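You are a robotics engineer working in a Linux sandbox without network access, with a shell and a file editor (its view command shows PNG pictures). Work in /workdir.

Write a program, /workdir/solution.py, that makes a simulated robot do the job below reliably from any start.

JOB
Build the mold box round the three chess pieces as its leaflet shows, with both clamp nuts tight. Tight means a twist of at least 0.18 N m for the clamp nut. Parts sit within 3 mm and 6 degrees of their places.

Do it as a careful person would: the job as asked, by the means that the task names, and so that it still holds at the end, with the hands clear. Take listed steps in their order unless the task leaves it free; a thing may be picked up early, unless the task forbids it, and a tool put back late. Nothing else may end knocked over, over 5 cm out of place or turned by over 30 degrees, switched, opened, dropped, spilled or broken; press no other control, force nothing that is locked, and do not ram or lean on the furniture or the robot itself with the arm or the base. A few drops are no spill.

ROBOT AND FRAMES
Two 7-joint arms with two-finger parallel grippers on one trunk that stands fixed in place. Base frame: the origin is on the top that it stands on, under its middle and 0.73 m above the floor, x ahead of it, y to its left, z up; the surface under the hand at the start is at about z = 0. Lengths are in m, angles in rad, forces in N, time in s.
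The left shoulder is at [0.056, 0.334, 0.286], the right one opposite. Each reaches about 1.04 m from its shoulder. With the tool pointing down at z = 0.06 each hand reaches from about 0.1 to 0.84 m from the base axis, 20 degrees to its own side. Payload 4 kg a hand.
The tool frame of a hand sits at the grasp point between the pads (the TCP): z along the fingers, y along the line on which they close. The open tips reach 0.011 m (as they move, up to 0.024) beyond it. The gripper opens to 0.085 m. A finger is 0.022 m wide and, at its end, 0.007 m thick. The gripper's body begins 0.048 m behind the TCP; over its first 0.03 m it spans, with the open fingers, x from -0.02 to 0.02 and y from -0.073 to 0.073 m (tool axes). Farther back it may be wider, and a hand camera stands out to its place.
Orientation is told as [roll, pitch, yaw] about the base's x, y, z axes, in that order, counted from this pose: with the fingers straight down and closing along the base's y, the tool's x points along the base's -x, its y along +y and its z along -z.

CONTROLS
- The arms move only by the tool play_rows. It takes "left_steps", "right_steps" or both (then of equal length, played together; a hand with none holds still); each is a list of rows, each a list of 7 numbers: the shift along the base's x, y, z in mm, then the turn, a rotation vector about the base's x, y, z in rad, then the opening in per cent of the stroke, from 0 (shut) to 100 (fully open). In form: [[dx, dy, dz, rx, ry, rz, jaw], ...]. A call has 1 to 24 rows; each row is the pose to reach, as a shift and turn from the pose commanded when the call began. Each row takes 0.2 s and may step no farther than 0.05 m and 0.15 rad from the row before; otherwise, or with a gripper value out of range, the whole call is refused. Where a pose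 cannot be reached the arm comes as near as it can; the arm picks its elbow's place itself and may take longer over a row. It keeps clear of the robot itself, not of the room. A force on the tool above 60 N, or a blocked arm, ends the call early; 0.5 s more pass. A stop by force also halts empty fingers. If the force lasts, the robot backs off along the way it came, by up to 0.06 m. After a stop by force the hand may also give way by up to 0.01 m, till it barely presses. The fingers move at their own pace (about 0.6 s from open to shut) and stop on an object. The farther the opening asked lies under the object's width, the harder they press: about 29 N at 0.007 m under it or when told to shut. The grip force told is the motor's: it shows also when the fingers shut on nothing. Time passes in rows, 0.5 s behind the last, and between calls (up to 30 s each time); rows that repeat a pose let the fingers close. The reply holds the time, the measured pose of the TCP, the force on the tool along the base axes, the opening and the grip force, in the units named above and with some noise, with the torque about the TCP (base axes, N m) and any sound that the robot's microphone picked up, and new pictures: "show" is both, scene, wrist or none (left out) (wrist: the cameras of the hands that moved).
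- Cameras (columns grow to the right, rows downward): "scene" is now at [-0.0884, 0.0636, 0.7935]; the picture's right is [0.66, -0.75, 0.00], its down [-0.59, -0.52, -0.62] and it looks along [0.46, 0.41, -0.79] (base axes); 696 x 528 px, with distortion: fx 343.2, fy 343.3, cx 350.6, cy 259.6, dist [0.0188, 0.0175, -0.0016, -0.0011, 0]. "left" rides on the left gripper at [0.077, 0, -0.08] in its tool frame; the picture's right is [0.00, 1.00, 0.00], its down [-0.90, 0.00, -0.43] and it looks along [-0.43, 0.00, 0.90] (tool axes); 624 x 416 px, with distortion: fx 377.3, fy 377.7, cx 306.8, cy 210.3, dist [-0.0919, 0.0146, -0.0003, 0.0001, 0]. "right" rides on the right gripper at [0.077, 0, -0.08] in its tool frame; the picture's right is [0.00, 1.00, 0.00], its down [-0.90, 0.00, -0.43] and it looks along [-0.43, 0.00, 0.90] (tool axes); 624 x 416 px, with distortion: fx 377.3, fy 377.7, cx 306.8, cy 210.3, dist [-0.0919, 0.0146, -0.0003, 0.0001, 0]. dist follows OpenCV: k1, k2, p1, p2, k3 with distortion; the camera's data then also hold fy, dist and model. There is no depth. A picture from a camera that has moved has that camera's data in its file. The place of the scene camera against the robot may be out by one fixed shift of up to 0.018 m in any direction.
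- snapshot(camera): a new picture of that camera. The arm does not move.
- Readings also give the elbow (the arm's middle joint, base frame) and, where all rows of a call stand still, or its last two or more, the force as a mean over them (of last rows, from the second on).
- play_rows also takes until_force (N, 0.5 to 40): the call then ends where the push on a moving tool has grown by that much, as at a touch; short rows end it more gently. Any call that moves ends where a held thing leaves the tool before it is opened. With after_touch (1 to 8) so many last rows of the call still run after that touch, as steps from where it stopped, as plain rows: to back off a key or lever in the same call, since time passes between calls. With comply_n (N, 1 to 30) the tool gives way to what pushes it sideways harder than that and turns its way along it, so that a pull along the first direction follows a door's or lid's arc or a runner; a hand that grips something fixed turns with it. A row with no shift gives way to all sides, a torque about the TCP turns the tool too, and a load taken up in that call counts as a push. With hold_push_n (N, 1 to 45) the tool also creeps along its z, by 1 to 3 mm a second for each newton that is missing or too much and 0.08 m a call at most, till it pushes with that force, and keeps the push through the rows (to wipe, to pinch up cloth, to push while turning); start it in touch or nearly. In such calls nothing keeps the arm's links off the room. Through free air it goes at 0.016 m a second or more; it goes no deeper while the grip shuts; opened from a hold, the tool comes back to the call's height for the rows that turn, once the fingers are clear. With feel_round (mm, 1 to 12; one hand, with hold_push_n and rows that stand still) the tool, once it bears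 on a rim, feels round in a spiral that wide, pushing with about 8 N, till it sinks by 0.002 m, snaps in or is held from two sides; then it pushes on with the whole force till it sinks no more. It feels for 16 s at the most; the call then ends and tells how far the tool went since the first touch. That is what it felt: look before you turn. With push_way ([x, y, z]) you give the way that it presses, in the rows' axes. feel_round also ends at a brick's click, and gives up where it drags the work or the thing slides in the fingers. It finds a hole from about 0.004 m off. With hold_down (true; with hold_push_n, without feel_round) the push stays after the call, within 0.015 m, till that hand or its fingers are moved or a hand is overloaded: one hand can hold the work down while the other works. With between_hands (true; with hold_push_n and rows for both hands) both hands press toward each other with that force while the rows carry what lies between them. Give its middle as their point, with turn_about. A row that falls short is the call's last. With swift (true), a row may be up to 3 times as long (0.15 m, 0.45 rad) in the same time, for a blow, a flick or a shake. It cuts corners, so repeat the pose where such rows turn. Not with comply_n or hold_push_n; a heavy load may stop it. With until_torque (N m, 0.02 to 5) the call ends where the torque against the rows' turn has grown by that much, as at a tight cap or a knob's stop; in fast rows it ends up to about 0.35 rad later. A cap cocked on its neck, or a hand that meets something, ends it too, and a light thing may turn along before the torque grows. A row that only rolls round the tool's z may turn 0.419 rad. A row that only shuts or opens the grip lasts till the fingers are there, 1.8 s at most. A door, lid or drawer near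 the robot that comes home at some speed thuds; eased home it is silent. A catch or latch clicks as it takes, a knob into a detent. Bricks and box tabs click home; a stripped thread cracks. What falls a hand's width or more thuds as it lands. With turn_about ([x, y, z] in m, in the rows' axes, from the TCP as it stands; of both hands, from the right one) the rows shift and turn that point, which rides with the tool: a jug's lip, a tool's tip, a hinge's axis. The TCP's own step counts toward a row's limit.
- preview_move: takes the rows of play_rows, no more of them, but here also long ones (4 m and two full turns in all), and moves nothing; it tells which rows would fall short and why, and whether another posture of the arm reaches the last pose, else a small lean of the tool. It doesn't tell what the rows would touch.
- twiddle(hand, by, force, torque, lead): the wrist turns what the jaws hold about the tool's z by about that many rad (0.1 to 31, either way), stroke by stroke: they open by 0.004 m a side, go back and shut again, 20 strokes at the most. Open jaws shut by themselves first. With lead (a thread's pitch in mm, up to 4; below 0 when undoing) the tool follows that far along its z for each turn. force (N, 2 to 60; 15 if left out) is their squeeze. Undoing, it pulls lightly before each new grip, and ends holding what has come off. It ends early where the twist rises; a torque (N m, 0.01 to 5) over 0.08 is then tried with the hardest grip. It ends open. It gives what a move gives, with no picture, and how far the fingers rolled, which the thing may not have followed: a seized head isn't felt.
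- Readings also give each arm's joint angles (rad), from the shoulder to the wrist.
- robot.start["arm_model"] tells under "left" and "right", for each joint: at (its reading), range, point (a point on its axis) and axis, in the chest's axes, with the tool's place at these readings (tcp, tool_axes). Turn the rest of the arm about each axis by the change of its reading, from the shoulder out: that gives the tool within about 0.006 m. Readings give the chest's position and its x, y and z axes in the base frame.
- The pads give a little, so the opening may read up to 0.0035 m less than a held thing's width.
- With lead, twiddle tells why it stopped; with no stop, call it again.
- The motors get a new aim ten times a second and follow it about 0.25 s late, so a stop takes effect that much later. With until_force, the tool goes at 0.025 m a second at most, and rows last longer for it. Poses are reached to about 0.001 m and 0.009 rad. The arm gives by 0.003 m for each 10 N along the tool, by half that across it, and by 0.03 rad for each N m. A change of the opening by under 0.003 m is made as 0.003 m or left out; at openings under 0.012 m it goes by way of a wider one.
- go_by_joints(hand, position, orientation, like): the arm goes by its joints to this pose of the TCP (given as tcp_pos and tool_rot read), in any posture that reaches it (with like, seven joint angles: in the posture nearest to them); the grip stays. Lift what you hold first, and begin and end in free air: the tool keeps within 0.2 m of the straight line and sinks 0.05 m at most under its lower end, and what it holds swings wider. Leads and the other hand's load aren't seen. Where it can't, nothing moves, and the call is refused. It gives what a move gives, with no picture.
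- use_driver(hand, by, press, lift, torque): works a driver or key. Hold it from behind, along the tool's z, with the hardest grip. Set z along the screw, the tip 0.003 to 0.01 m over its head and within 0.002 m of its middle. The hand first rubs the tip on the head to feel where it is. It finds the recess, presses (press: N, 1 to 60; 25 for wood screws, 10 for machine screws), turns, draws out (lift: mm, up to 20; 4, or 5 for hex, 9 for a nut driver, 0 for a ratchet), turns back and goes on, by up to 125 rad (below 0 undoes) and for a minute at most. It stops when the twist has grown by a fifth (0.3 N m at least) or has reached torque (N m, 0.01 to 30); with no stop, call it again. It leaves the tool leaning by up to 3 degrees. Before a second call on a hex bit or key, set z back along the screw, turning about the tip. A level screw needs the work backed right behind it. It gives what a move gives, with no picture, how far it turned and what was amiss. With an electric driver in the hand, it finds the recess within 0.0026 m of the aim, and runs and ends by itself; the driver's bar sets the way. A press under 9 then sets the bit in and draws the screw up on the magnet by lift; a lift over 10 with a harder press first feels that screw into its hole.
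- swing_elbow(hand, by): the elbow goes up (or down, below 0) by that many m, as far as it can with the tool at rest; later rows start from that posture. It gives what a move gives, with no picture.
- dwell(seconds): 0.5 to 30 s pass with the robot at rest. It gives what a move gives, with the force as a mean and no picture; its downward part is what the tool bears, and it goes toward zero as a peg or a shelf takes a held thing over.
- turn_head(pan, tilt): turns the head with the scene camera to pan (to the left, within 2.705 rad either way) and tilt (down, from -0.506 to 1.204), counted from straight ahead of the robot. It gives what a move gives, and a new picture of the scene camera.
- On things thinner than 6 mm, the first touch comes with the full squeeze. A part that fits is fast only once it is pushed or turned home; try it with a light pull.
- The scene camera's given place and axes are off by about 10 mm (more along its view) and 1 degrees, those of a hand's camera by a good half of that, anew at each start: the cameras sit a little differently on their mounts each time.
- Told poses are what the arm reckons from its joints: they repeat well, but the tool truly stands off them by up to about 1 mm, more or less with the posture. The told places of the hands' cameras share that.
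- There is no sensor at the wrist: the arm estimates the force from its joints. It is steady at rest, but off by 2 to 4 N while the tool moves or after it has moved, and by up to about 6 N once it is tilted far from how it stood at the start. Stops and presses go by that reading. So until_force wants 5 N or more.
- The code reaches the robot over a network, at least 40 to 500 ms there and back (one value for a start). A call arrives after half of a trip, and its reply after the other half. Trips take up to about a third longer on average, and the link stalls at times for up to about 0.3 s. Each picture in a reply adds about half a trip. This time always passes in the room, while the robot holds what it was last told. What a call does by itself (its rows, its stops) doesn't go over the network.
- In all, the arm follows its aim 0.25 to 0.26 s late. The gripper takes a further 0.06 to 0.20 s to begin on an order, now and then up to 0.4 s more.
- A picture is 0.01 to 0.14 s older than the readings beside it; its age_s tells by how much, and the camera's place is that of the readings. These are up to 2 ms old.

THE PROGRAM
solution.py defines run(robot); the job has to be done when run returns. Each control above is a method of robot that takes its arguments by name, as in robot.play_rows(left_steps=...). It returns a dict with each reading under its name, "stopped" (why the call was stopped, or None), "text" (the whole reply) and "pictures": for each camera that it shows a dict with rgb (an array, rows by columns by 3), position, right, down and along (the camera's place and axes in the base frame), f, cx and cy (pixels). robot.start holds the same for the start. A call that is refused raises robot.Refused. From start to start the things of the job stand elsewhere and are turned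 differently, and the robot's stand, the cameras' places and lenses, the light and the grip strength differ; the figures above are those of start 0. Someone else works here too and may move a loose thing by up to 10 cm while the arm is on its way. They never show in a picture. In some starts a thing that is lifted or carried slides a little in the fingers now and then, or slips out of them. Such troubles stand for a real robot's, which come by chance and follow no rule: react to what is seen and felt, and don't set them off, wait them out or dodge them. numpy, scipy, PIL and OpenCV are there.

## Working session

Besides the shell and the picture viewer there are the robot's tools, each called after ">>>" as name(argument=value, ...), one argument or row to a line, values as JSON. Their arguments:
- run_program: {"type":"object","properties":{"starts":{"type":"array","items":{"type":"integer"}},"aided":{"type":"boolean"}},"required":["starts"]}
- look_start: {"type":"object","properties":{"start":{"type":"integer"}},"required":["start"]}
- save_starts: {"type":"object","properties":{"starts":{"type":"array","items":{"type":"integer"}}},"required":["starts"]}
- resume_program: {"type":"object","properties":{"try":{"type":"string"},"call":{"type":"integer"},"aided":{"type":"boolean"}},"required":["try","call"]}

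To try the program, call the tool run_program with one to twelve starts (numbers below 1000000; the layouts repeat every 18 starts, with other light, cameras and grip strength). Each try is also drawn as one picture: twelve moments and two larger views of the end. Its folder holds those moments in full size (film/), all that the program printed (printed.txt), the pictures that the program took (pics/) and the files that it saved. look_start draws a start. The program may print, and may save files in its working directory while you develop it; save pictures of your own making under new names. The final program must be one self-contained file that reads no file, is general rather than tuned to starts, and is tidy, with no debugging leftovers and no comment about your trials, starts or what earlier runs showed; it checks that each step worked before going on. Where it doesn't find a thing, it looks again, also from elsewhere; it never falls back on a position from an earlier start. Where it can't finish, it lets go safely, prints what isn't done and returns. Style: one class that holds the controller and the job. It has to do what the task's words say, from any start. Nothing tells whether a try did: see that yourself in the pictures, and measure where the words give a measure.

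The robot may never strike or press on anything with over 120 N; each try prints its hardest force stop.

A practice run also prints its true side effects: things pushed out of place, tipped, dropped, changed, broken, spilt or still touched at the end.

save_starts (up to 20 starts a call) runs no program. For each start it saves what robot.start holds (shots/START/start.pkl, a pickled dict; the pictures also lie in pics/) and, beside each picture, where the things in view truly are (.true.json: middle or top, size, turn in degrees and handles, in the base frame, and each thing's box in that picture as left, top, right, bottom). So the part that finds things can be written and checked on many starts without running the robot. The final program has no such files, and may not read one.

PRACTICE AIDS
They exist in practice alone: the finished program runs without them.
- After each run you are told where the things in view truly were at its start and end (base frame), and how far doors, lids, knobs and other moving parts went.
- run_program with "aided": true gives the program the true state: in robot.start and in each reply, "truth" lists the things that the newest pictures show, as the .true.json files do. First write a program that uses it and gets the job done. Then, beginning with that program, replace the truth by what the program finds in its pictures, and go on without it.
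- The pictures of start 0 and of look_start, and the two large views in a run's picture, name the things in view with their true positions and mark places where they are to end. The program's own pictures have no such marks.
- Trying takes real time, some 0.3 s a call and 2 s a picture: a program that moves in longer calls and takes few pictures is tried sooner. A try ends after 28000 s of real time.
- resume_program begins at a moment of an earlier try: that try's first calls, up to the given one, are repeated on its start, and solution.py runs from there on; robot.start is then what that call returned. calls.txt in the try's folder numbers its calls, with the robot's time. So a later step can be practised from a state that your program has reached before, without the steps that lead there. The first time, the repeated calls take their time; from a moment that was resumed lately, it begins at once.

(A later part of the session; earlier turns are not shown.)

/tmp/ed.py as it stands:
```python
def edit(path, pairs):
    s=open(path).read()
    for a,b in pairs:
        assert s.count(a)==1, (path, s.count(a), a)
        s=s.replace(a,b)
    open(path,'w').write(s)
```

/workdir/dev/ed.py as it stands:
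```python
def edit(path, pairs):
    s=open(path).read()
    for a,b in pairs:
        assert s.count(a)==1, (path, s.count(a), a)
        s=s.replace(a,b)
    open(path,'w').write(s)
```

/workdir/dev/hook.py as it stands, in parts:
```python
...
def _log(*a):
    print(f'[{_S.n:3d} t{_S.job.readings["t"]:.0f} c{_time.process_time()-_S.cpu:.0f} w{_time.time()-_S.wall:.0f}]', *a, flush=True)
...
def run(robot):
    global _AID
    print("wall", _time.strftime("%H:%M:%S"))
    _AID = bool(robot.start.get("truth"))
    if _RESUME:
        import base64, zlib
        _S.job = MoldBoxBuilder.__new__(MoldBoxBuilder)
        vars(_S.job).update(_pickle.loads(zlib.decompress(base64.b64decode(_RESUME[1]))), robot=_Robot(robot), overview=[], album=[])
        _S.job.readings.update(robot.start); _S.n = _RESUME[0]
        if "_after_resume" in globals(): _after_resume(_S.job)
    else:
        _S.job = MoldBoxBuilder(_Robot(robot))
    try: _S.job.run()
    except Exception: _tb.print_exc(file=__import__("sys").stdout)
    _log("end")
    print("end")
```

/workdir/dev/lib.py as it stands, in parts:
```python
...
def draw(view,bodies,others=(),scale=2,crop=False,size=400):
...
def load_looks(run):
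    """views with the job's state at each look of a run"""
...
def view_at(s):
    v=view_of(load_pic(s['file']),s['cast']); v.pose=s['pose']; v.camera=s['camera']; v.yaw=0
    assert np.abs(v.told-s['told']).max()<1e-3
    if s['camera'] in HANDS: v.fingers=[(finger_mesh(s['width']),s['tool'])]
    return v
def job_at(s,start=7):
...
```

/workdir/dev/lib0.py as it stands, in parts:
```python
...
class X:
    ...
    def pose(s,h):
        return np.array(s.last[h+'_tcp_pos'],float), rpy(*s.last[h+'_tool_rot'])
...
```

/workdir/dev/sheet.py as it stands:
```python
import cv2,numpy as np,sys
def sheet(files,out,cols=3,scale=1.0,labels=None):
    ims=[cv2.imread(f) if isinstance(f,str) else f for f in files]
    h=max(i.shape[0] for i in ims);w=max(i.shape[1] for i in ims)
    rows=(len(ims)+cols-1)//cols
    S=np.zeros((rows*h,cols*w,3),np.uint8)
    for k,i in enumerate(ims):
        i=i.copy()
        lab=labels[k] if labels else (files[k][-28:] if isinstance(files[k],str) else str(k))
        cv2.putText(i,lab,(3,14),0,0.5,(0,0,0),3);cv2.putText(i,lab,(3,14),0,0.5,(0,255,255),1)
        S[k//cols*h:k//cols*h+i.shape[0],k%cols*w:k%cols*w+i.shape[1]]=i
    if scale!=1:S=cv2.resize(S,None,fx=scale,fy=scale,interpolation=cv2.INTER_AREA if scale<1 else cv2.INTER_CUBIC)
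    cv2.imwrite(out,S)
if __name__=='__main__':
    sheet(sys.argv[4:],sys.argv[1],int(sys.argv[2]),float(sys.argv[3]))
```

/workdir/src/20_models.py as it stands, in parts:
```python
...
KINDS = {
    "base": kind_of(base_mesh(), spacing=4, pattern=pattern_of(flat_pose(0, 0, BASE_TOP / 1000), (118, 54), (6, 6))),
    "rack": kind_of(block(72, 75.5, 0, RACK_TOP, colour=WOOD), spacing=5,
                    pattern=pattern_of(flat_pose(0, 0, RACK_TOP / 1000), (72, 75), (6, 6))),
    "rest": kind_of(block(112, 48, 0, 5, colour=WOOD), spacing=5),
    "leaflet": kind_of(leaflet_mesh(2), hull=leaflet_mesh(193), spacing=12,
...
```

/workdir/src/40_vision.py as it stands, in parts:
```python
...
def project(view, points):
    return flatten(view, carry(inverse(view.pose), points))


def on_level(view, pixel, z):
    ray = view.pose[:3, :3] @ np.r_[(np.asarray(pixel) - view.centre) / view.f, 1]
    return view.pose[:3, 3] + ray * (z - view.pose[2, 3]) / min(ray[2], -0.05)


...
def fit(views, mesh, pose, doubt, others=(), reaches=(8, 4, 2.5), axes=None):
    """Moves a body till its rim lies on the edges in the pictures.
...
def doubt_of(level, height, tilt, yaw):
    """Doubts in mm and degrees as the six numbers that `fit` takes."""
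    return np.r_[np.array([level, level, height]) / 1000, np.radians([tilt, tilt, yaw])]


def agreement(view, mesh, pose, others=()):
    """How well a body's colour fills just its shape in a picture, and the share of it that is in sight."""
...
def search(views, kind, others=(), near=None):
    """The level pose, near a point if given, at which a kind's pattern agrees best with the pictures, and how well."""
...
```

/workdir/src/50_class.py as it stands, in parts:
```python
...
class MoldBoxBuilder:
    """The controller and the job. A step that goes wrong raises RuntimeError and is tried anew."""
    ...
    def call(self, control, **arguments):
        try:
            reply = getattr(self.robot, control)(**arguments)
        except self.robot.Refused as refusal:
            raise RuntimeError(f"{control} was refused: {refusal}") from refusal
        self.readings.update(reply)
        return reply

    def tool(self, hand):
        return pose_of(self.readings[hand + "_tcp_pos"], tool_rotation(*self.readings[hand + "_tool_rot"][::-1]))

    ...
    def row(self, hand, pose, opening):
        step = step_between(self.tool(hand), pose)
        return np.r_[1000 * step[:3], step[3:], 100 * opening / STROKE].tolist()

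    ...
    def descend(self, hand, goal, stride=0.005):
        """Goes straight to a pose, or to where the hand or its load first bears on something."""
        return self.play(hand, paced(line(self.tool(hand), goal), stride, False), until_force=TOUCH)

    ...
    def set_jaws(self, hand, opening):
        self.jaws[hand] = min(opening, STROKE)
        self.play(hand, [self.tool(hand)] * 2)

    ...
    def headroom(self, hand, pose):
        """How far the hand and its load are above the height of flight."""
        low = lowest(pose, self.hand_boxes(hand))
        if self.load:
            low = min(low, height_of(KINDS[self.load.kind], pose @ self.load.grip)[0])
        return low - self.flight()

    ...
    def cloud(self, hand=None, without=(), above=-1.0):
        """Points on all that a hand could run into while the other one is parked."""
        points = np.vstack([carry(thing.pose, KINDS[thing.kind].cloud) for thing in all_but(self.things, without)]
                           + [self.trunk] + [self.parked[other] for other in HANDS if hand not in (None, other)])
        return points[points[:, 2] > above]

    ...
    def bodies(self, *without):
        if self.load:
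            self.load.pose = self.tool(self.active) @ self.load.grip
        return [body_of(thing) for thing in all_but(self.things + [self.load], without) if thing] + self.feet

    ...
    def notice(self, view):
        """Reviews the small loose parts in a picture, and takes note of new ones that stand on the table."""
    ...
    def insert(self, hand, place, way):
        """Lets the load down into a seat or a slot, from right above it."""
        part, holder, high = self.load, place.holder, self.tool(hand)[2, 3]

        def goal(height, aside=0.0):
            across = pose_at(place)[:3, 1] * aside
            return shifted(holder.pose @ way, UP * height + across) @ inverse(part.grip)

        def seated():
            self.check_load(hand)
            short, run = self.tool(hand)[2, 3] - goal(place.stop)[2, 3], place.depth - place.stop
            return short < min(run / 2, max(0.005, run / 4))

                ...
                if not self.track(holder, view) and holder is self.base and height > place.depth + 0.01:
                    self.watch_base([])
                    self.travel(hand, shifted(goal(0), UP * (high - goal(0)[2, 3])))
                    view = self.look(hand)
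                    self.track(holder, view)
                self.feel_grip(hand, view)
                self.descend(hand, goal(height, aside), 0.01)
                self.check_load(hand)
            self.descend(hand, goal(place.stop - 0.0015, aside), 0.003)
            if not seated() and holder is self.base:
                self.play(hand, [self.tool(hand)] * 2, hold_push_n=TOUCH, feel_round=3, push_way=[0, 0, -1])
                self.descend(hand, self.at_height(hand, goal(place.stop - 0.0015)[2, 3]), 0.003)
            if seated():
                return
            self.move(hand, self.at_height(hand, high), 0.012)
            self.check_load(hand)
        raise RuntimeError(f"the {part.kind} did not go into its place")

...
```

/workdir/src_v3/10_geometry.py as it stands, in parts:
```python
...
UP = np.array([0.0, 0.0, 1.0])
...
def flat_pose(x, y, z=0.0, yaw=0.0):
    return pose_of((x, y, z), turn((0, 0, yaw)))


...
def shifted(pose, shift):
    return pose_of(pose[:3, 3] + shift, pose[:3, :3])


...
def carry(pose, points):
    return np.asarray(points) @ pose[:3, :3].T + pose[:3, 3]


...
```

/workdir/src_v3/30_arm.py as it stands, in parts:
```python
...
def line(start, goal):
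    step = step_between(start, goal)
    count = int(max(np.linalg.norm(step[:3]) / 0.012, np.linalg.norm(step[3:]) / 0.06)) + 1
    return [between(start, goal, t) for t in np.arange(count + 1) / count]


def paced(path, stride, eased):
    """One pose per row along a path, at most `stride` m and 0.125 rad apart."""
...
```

```bash
cd /workdir; cat > dev/slides.py <<'EOF'
import re,sys,glob,numpy as np
for f in sorted(sum((glob.glob(f'/workdir/runs/{r}*/printed.txt') for r in sys.argv[1:]),[])):
    kind=None;out=[];n=0
    for l in open(f):
        m=re.search(r'picked (.*) width',l)
        if m: kind=m[1]; n+=1
        m=re.search(r'^\[ *(\d+).*  grip .*\] ([\d.]+) (\d+) ([\d.inf]+) w .* err \[(.*?)\] yaw (\S+) tilt (\S+)',l)
        if m:
            e=np.array(m[5].split(),float); tilt=float(m[7]); tilt=min(tilt,180-tilt)
            if np.abs(e).max()>2.2 or tilt>2: out.append(f'{m[1]} {kind} e{e} tilt{tilt:.0f} s{m[2]}')
    print(f.split('/')[-2],n,'; '.join(out)[:420])
EOF
python3 dev/slides.py 017 026 013
```

```text
013_start1 2 97 bishop e[-2.5  1.3 -0.3] tilt0 s0.92
013_start15 1 
013_start2 14 
013_start3 8 
013_start4 15 311 long wall e[ 0.6 -0.2  2.9] tilt1 s0.97; 341 frame e[-0.6 -0.8  0. ] tilt7 s0.98
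013_start5 14 70 rook e[-0.7  0.6  8.9] tilt0 s0.63; 76 rook e[-0.6  2.5  6.4] tilt0 s0.82; 78 rook e[-0.4  0.3  8.2] tilt0 s0.7; 84 rook e[-1.3  2.3  5.6] tilt1 s0.87; 86 rook e[-0.1 -0.4  7.8] tilt1 s0.66; 93 rook e[-0.   2.6  5. ] tilt1 s0.95
017_start16 16 
017_start17 13 67 rook e[-2.3  0.7 -0.5] tilt1 s0.9
017_start19 0 
017_start20 11 323 rook e[ 1.9  0.6 -1.2] tilt5 s0.83
017_start21 13 93 bishop e[ -0.3   0.3 -10.4] tilt0 s0.94
017_start23 13 
017_start24 16 
017_start27 13 
017_start31 6 106 bishop e[-0.1  1.4  5.2] tilt0 s0.74; 112 bishop e[-0.1  0.9  3.1] tilt0 s0.79; 114 bishop e[ 0.5 -1.4 -7.1] tilt1 s0.88
017_start33 13 
026_start36 8 
026_start37 7 
026_start38 18 420 long wall e[-0.7 -0.5  3.8] tilt0 s0.96; 422 long wall e[-1.3 -0.4  2.9] tilt0 s0.99
026_start39 1 
026_start40 11 
026_start41 16 
026_start43 17 
026_start44 22 697 post e[ 0.1 -0.2 -2.6] tilt5 s1.0; 705 post e[ 0.9  1.  -4. ] tilt10 s1.0; 707 post e[ 1.6  0.7 -4.2] tilt2 s0.91; 776 post e[-1.2 -1.7 -0.3] tilt4 s0.99; 784 post e[-0.7 -1.3  0.3] tilt4 s0.98; 817 post e[-1.1 -1.5 -0.9] tilt7 s0.96; 825 post e[-1.1 -1.6 -0.1] tilt3 s0.92; 857 post e[-2.4 -2.2 -1.6] tilt11 s0.93; 865 post e[-1.2 -1.4  0.7] tilt6 s0.78
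026_start49 6 116 rook e[ -0.1   0.1 -12.1] tilt0 s0.86
026_start51 13 386 post e[-0.4  1.  -1.6] tilt5 s0.98
```

```bash
cd /workdir; grep -E "^\[(11[3-9]|12[0-3]) " runs/026_start49/printed.txt | cut -c1-200; cd dev; python3 sheet.py ../v/a.jpg 2 0.9 ../runs/026_start49/d116_grip.jpg ../runs/026_start49/d118_grip.jpg
```

```text
[113 t370 c51 w358] travel left [0.313 0.4   0.166] [-0.    0.18  1.17] J [-0.54  0.2  -0.14  2.18 -0.13  0.88  2.45]
[114 t370 c51 w360]   track base True [317.2 358.    0. ] [  0.    0.  -82.5] err [ 0.2  1.  -0.5] yaw 1 tilt 0
[114 t370 c51 w360]   grip [-5.8  0.4 53.8] [-179.7   10.   179.9] 1.0 87 0.15 w 0.0268 err [-0.2  1.  -0.5] yaw -0 tilt 0
[116 t375 c51 w367]   track base True [317.1 357.9   0. ] [  0.    0.  -82.6] err [ 0.1  0.9 -0.5] yaw 0 tilt 0
[116 t375 c52 w367]   grip [-7.   0.3 64.5] [-179.7    7.3  179.9] 0.86 93 0.38 w 0.0268 err [ -0.1   0.1 -12.1] yaw -1 tilt 0
[118 t379 c52 w371] inserted rook base [0.4, 0.3, 0.4]
[119 t381 c52 w373] delivered rook base [312.  396.6  11. ] [  0.    0.  -82.6]
[121 t383 c52 w376]   track base True [317.3 358.    0. ] [  0.    0.  -82.6] err [ 0.3  1.  -0.5] yaw 0 tilt 0
[121 t383 c52 w376] filled [('resin rook', array([-38.5,  -1.3,  36. ]), 0, [0.011, 0.06])]
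[121 t383 c57 w384] plan bishop [0.218 0.123] 1.61 right lean 10/10 w18 -> base [0.318 0.356 0.011] tilt 0
[123 t401 c57 w393] unwind left [-1.55 -0.1   0.06  1.59  0.    1.65  0.01][ WARN:0@0.010] global loadsave.cpp:275 findDecoder imread_('../runs/026_start49/d118_grip.jpg'): can't open/read file: check file path/integrity
Traceback (most recent call last):
  File "/workdir/dev/sheet.py", line 15, in <module>
    sheet(sys.argv[4:],sys.argv[1],int(sys.argv[2]),float(sys.argv[3]))
    ~~~~~^^^^^^^^^^^^^^^^^^^^^^^^^^^^^^^^^^^^^^^^^^^^^^^^^^^^^^^^^^^^^^
  File "/workdir/dev/sheet.py", line 4, in sheet
    h=max(i.shape[0] for i in ims);w=max(i.shape[1] for i in ims)
  File "/workdir/dev/sheet.py", line 4, in <genexpr>
    h=max(i.shape[0] for i in ims);w=max(i.shape[1] for i in ims)
          ^^^^^^^
AttributeError: 'NoneType' object has no attribute 'shape'
```

View /workdir/v/a.jpg

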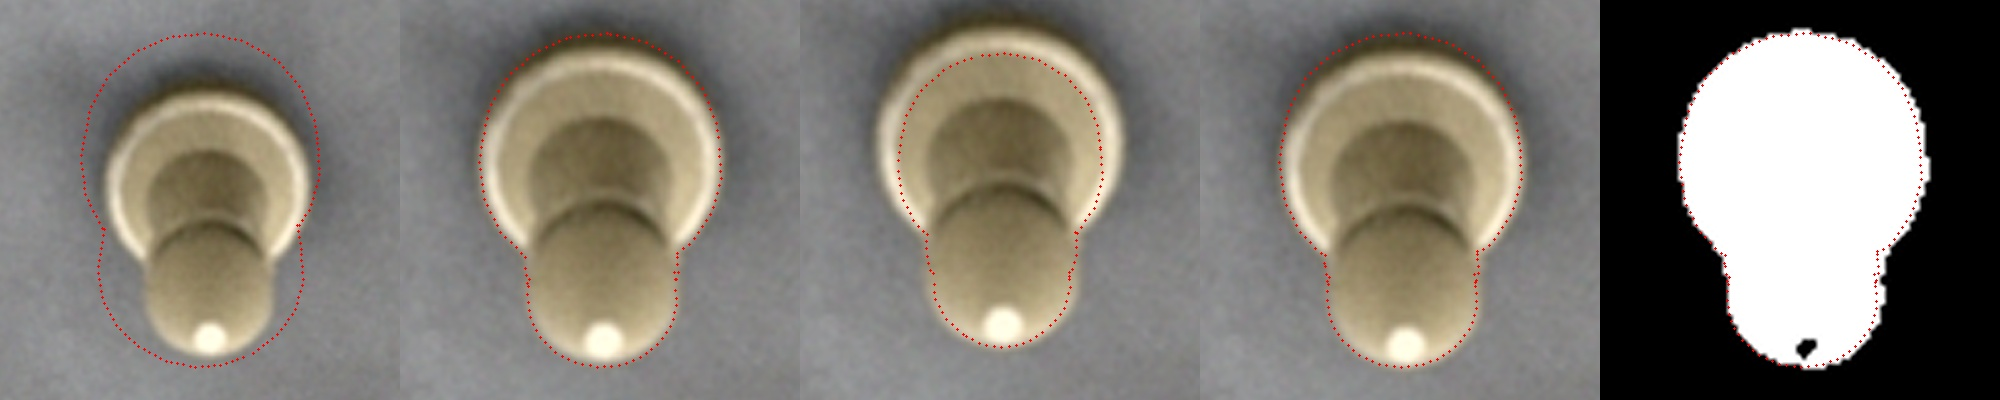

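```bash
cd /workdir; cat > /tmp/e4.py <<'EOF'
exec(open('/workdir/dev/ed.py').read())
edit('/workdir/src/50_class.py',[
('''        part, holder, high = self.load, place.holder, self.tool(hand)[2, 3]
''','''        part, holder, high, unslid = self.load, place.holder, self.tool(hand)[2, 3], self.load.grip
'''),
('''            self.descend(hand, goal(place.stop - 0.0015, aside), 0.003)
            if not seated()''','''            slide = max(0, (self.tool(hand) @ (unslid - part.grip))[2, 3])
            self.descend(hand, goal(place.stop - 0.0015 - slide, aside), 0.003)
            if not seated()'''),
])
edit('/workdir/dev/hook.py',[
('''    print("end")''','''    print(" " * 2500 * (not _RESUME) + "end")'''),
('''    print("wall", _time.strftime("%H:%M:%S"))''','''    print("wall", _time.strftime("%H:%M:%S"), __import__("os").getcwd())'''),
])
EOF
python3 /tmp/e4.py; cat > dev/x_drop.py <<'EOF'

# practice drops
_DROP = SimpleNamespace(rng=None, left=3, p=0.2, share=0.5)
_rise = MoldBoxBuilder.rise
def _rise_or_drop(self, hand):
    if _DROP.rng is None:
        _DROP.rng = np.random.default_rng(int(self.robot.start["pictures"]["scene"]["f"] * 1e4))
        if _DROP.rng.random() > _DROP.share: _DROP.left = 0
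        _log("drops planned", _DROP.left)
    if __import__("sys")._getframe(1).f_code.co_name == "pick" and _DROP.left and _DROP.rng.random() < _DROP.p:
        _DROP.left -= 1
        short = -self.headroom(hand, self.tool(hand)); poses = paced(line(self.tool(hand), shifted(self.tool(hand), UP * short)), 0.015, True)
        k = min(_DROP.rng.choice([4, 4, 6, 9]), len(poses) - 1); poses = poses[:k + 1] + [poses[k]] * 2
        self.call("play_rows", **{hand + "_steps": [self.row(hand, p, 0 if i < k else self.load.width + 0.006) for i, p in enumerate(poses)]})
        self.set_jaws(hand, 0); _log("DROPPED", self.load.kind, k)
        return
    _rise(self, hand)
MoldBoxBuilder.rise = _rise_or_drop
EOF
dev/build.sh hook.py x_drop.py && python3 -c "import solution" && cd dev && cat > t44.py <<'EOF'
from lib import *
# regression: survey's small-part recognition on stored looks
for run in sys.argv[1:]:
    L=load_looks(run); st=int(run.split('start')[1]); first=next(s for s in L if s['camera']!='scene' and s['width']<0.08); J=job_at(first,st)
    J.things=[t for t in J.things if t.kind not in ('post','rook','bishop','pawn','nut')]; T={}
    for s in L:
        if s['camera']=='scene' or s['n']>=first['n'] or s['n']<30: continue
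        v=view_at(s); J.notice(v)
        for t in s['truth']: T[t['name'],round(t['centre'][0],2),round(t['centre'][1],2)]=t['centre']
    out=[]
    for t in J.things:
        if t.kind in ('post','rook','bishop','pawn','nut'):
            d=min([np.linalg.norm(np.array(c)[:2]-t.pose[:2,3]) for k,c in T.items() if t.kind in k[0]]+[9]); out.append(t.kind+('' if d<0.006 else f'!!{t.pose[:2,3]}'))
    print(run,sorted(out))
EOF
python3 t44.py 026_start3{6,7,8,9} 026_start4{0,1,3,4,9} 026_start51
```

```text
026_start36 ['bishop', 'nut', 'nut', 'pawn', 'post', 'post', 'post', 'post', 'rook']
026_start37 ['bishop', 'nut', 'nut', 'pawn', 'post', 'post', 'post', 'post', 'rook']
026_start38 ['bishop', 'nut', 'nut', 'pawn', 'post', 'post', 'post', 'post', 'rook']
026_start39 ['bishop', 'nut', 'nut', 'nut!![0.4135 0.4434]', 'pawn!![0.5834 0.8549]', 'post', 'post', 'post', 'post', 'rook']
026_start40 ['bishop', 'nut', 'nut', 'pawn', 'post', 'post', 'post', 'post', 'rook']
026_start41 ['nut', 'nut', 'pawn', 'post', 'post', 'post', 'post', 'rook', 'rook!![ 0.3584 -0.1868]']
026_start43 ['bishop', 'nut', 'nut', 'pawn', 'post', 'post', 'post', 'post', 'rook']
026_start44 ['bishop', 'bishop!![ 0.3211 -0.2328]', 'nut', 'nut', 'post', 'post', 'post', 'post', 'rook']
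026_start49 ['bishop', 'nut', 'nut', 'pawn', 'post', 'post', 'post', 'post', 'rook']
026_start51 ['bishop', 'nut', 'nut', 'pawn', 'post', 'post', 'post', 'post', 'rook']
```

```bash
cd /workdir/dev; cat > t45.py <<'EOF'
from lib import *
ims=[]
old=adopt
def adopt(part,view,kind,pose):
    if np.linalg.norm(pose[:2,3]-AT)<0.015:
        o=J.bodies(part); line=''
        for name in ('rook','bishop','pawn','nut'):
            k=KINDS[name]; spot=on_level(view,project(view,carry(pose,KINDS[kind].cloud.mean(0))),k.cloud[:,2].mean())
            r=fit([view],k.mesh,flat_pose(*spot[:2],0,0),doubt_of(8,0.2,0.05,0.01),o,(10,5,2.5,2.5)); sc,seen=agreement(view,k.mesh,r.pose,o)
            line+=f' {name} {sc:.2f}/{r.support:.2f}/{r.miss:.2f}/{seen:.1f}/{r.count}'
        print(' ',N,kind,np.linalg.norm(pose[:3,3]-view.pose[:3,3]).round(2),line); ims.append(draw(view,[(KINDS[kind].mesh,pose)],o,crop=True,size=200))
    old(part,view,kind,pose)
for run,AT in (('026_start39',(0.413,0.443)),('026_start39',(0.583,0.855)),('026_start41',(0.358,-0.187)),('026_start44',(0.321,-0.232))):
    L=load_looks(run); st=int(run.split('start')[1]); first=next(s for s in L if s['camera']!='scene' and s['width']<0.08); J=job_at(first,st); print(run)
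    J.things=[t for t in J.things if t.kind not in ('post','rook','bishop','pawn','nut')]
    for s in L:
        if s['camera']=='scene' or s['n']>=first['n'] or s['n']<30: continue
        N=s['n']; J.notice(view_at(s))
cv2.imwrite('../v/a.jpg',np.hstack(ims))
EOF
python3 t45.py
```

```text
026_start39
026_start39
026_start41
026_start44Traceback (most recent call last):
  File "/workdir/dev/t45.py", line 19, in <module>
    cv2.imwrite('../v/a.jpg',np.hstack(ims))
                             ~~~~~~~~~^^^^^
    return _nx.concatenate(arrs, 1, dtype=dtype, casting=casting)
           ~~~~~~~~~~~~~~~^^^^^^^^^^^^^^^^^^^^^^^^^^^^^^^^^^^^^^^
ValueError: need at least one array to concatenate
```

View /workdir/v/a.jpg

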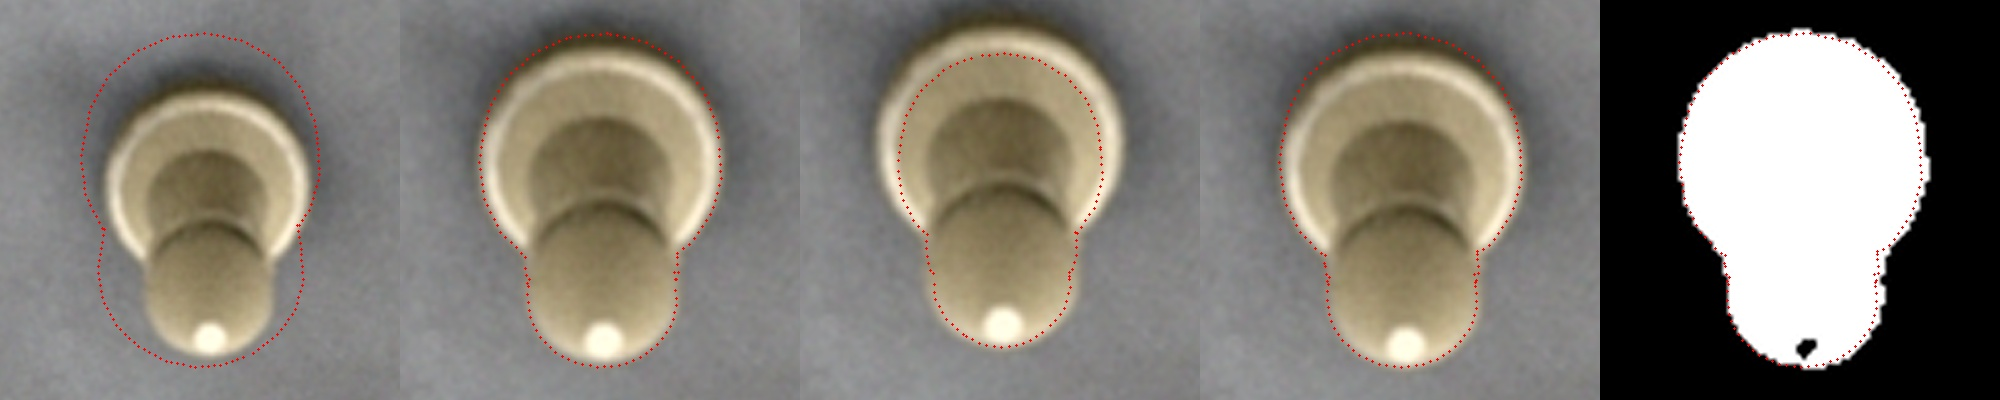

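```bash
cd /workdir; ls; wc -l src/*.py; cat dev/build.sh; cat dev/t44.py
```

```text
dev
pics
runs
shots
solution.py
src
src_v1
src_v2
src_v2b
src_v3
start0
v
    17 src/00_head.py
   147 src/10_geometry.py
   233 src/20_models.py
   209 src/30_arm.py
   498 src/40_vision.py
  1024 src/50_class.py
  2128 total
#!/bin/bash
cd /workdir; cat src/*.py > solution.py; for h in "$@"; do cat dev/$h >> solution.py; done; python3 -c "import ast;ast.parse(open('solution.py').read())"
from lib import *
# regression: survey's small-part recognition on stored looks
for run in sys.argv[1:]:
    L=load_looks(run); st=int(run.split('start')[1]); first=next(s for s in L if s['camera']!='scene' and s['width']<0.08); J=job_at(first,st)
    J.things=[t for t in J.things if t.kind not in ('post','rook','bishop','pawn','nut')]; T={}
    for s in L:
        if s['camera']=='scene' or s['n']>=first['n'] or s['n']<30: continue
        v=view_at(s); J.notice(v)
        for t in s['truth']: T[t['name'],round(t['centre'][0],2),round(t['centre'][1],2)]=t['centre']
    out=[]
    for t in J.things:
        if t.kind in ('post','rook','bishop','pawn','nut'):
            d=min([np.linalg.norm(np.array(c)[:2]-t.pose[:2,3]) for k,c in T.items() if t.kind in k[0]]+[9]); out.append(t.kind+('' if d<0.006 else f'!!{t.pose[:2,3]}'))
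    print(run,sorted(out))
```

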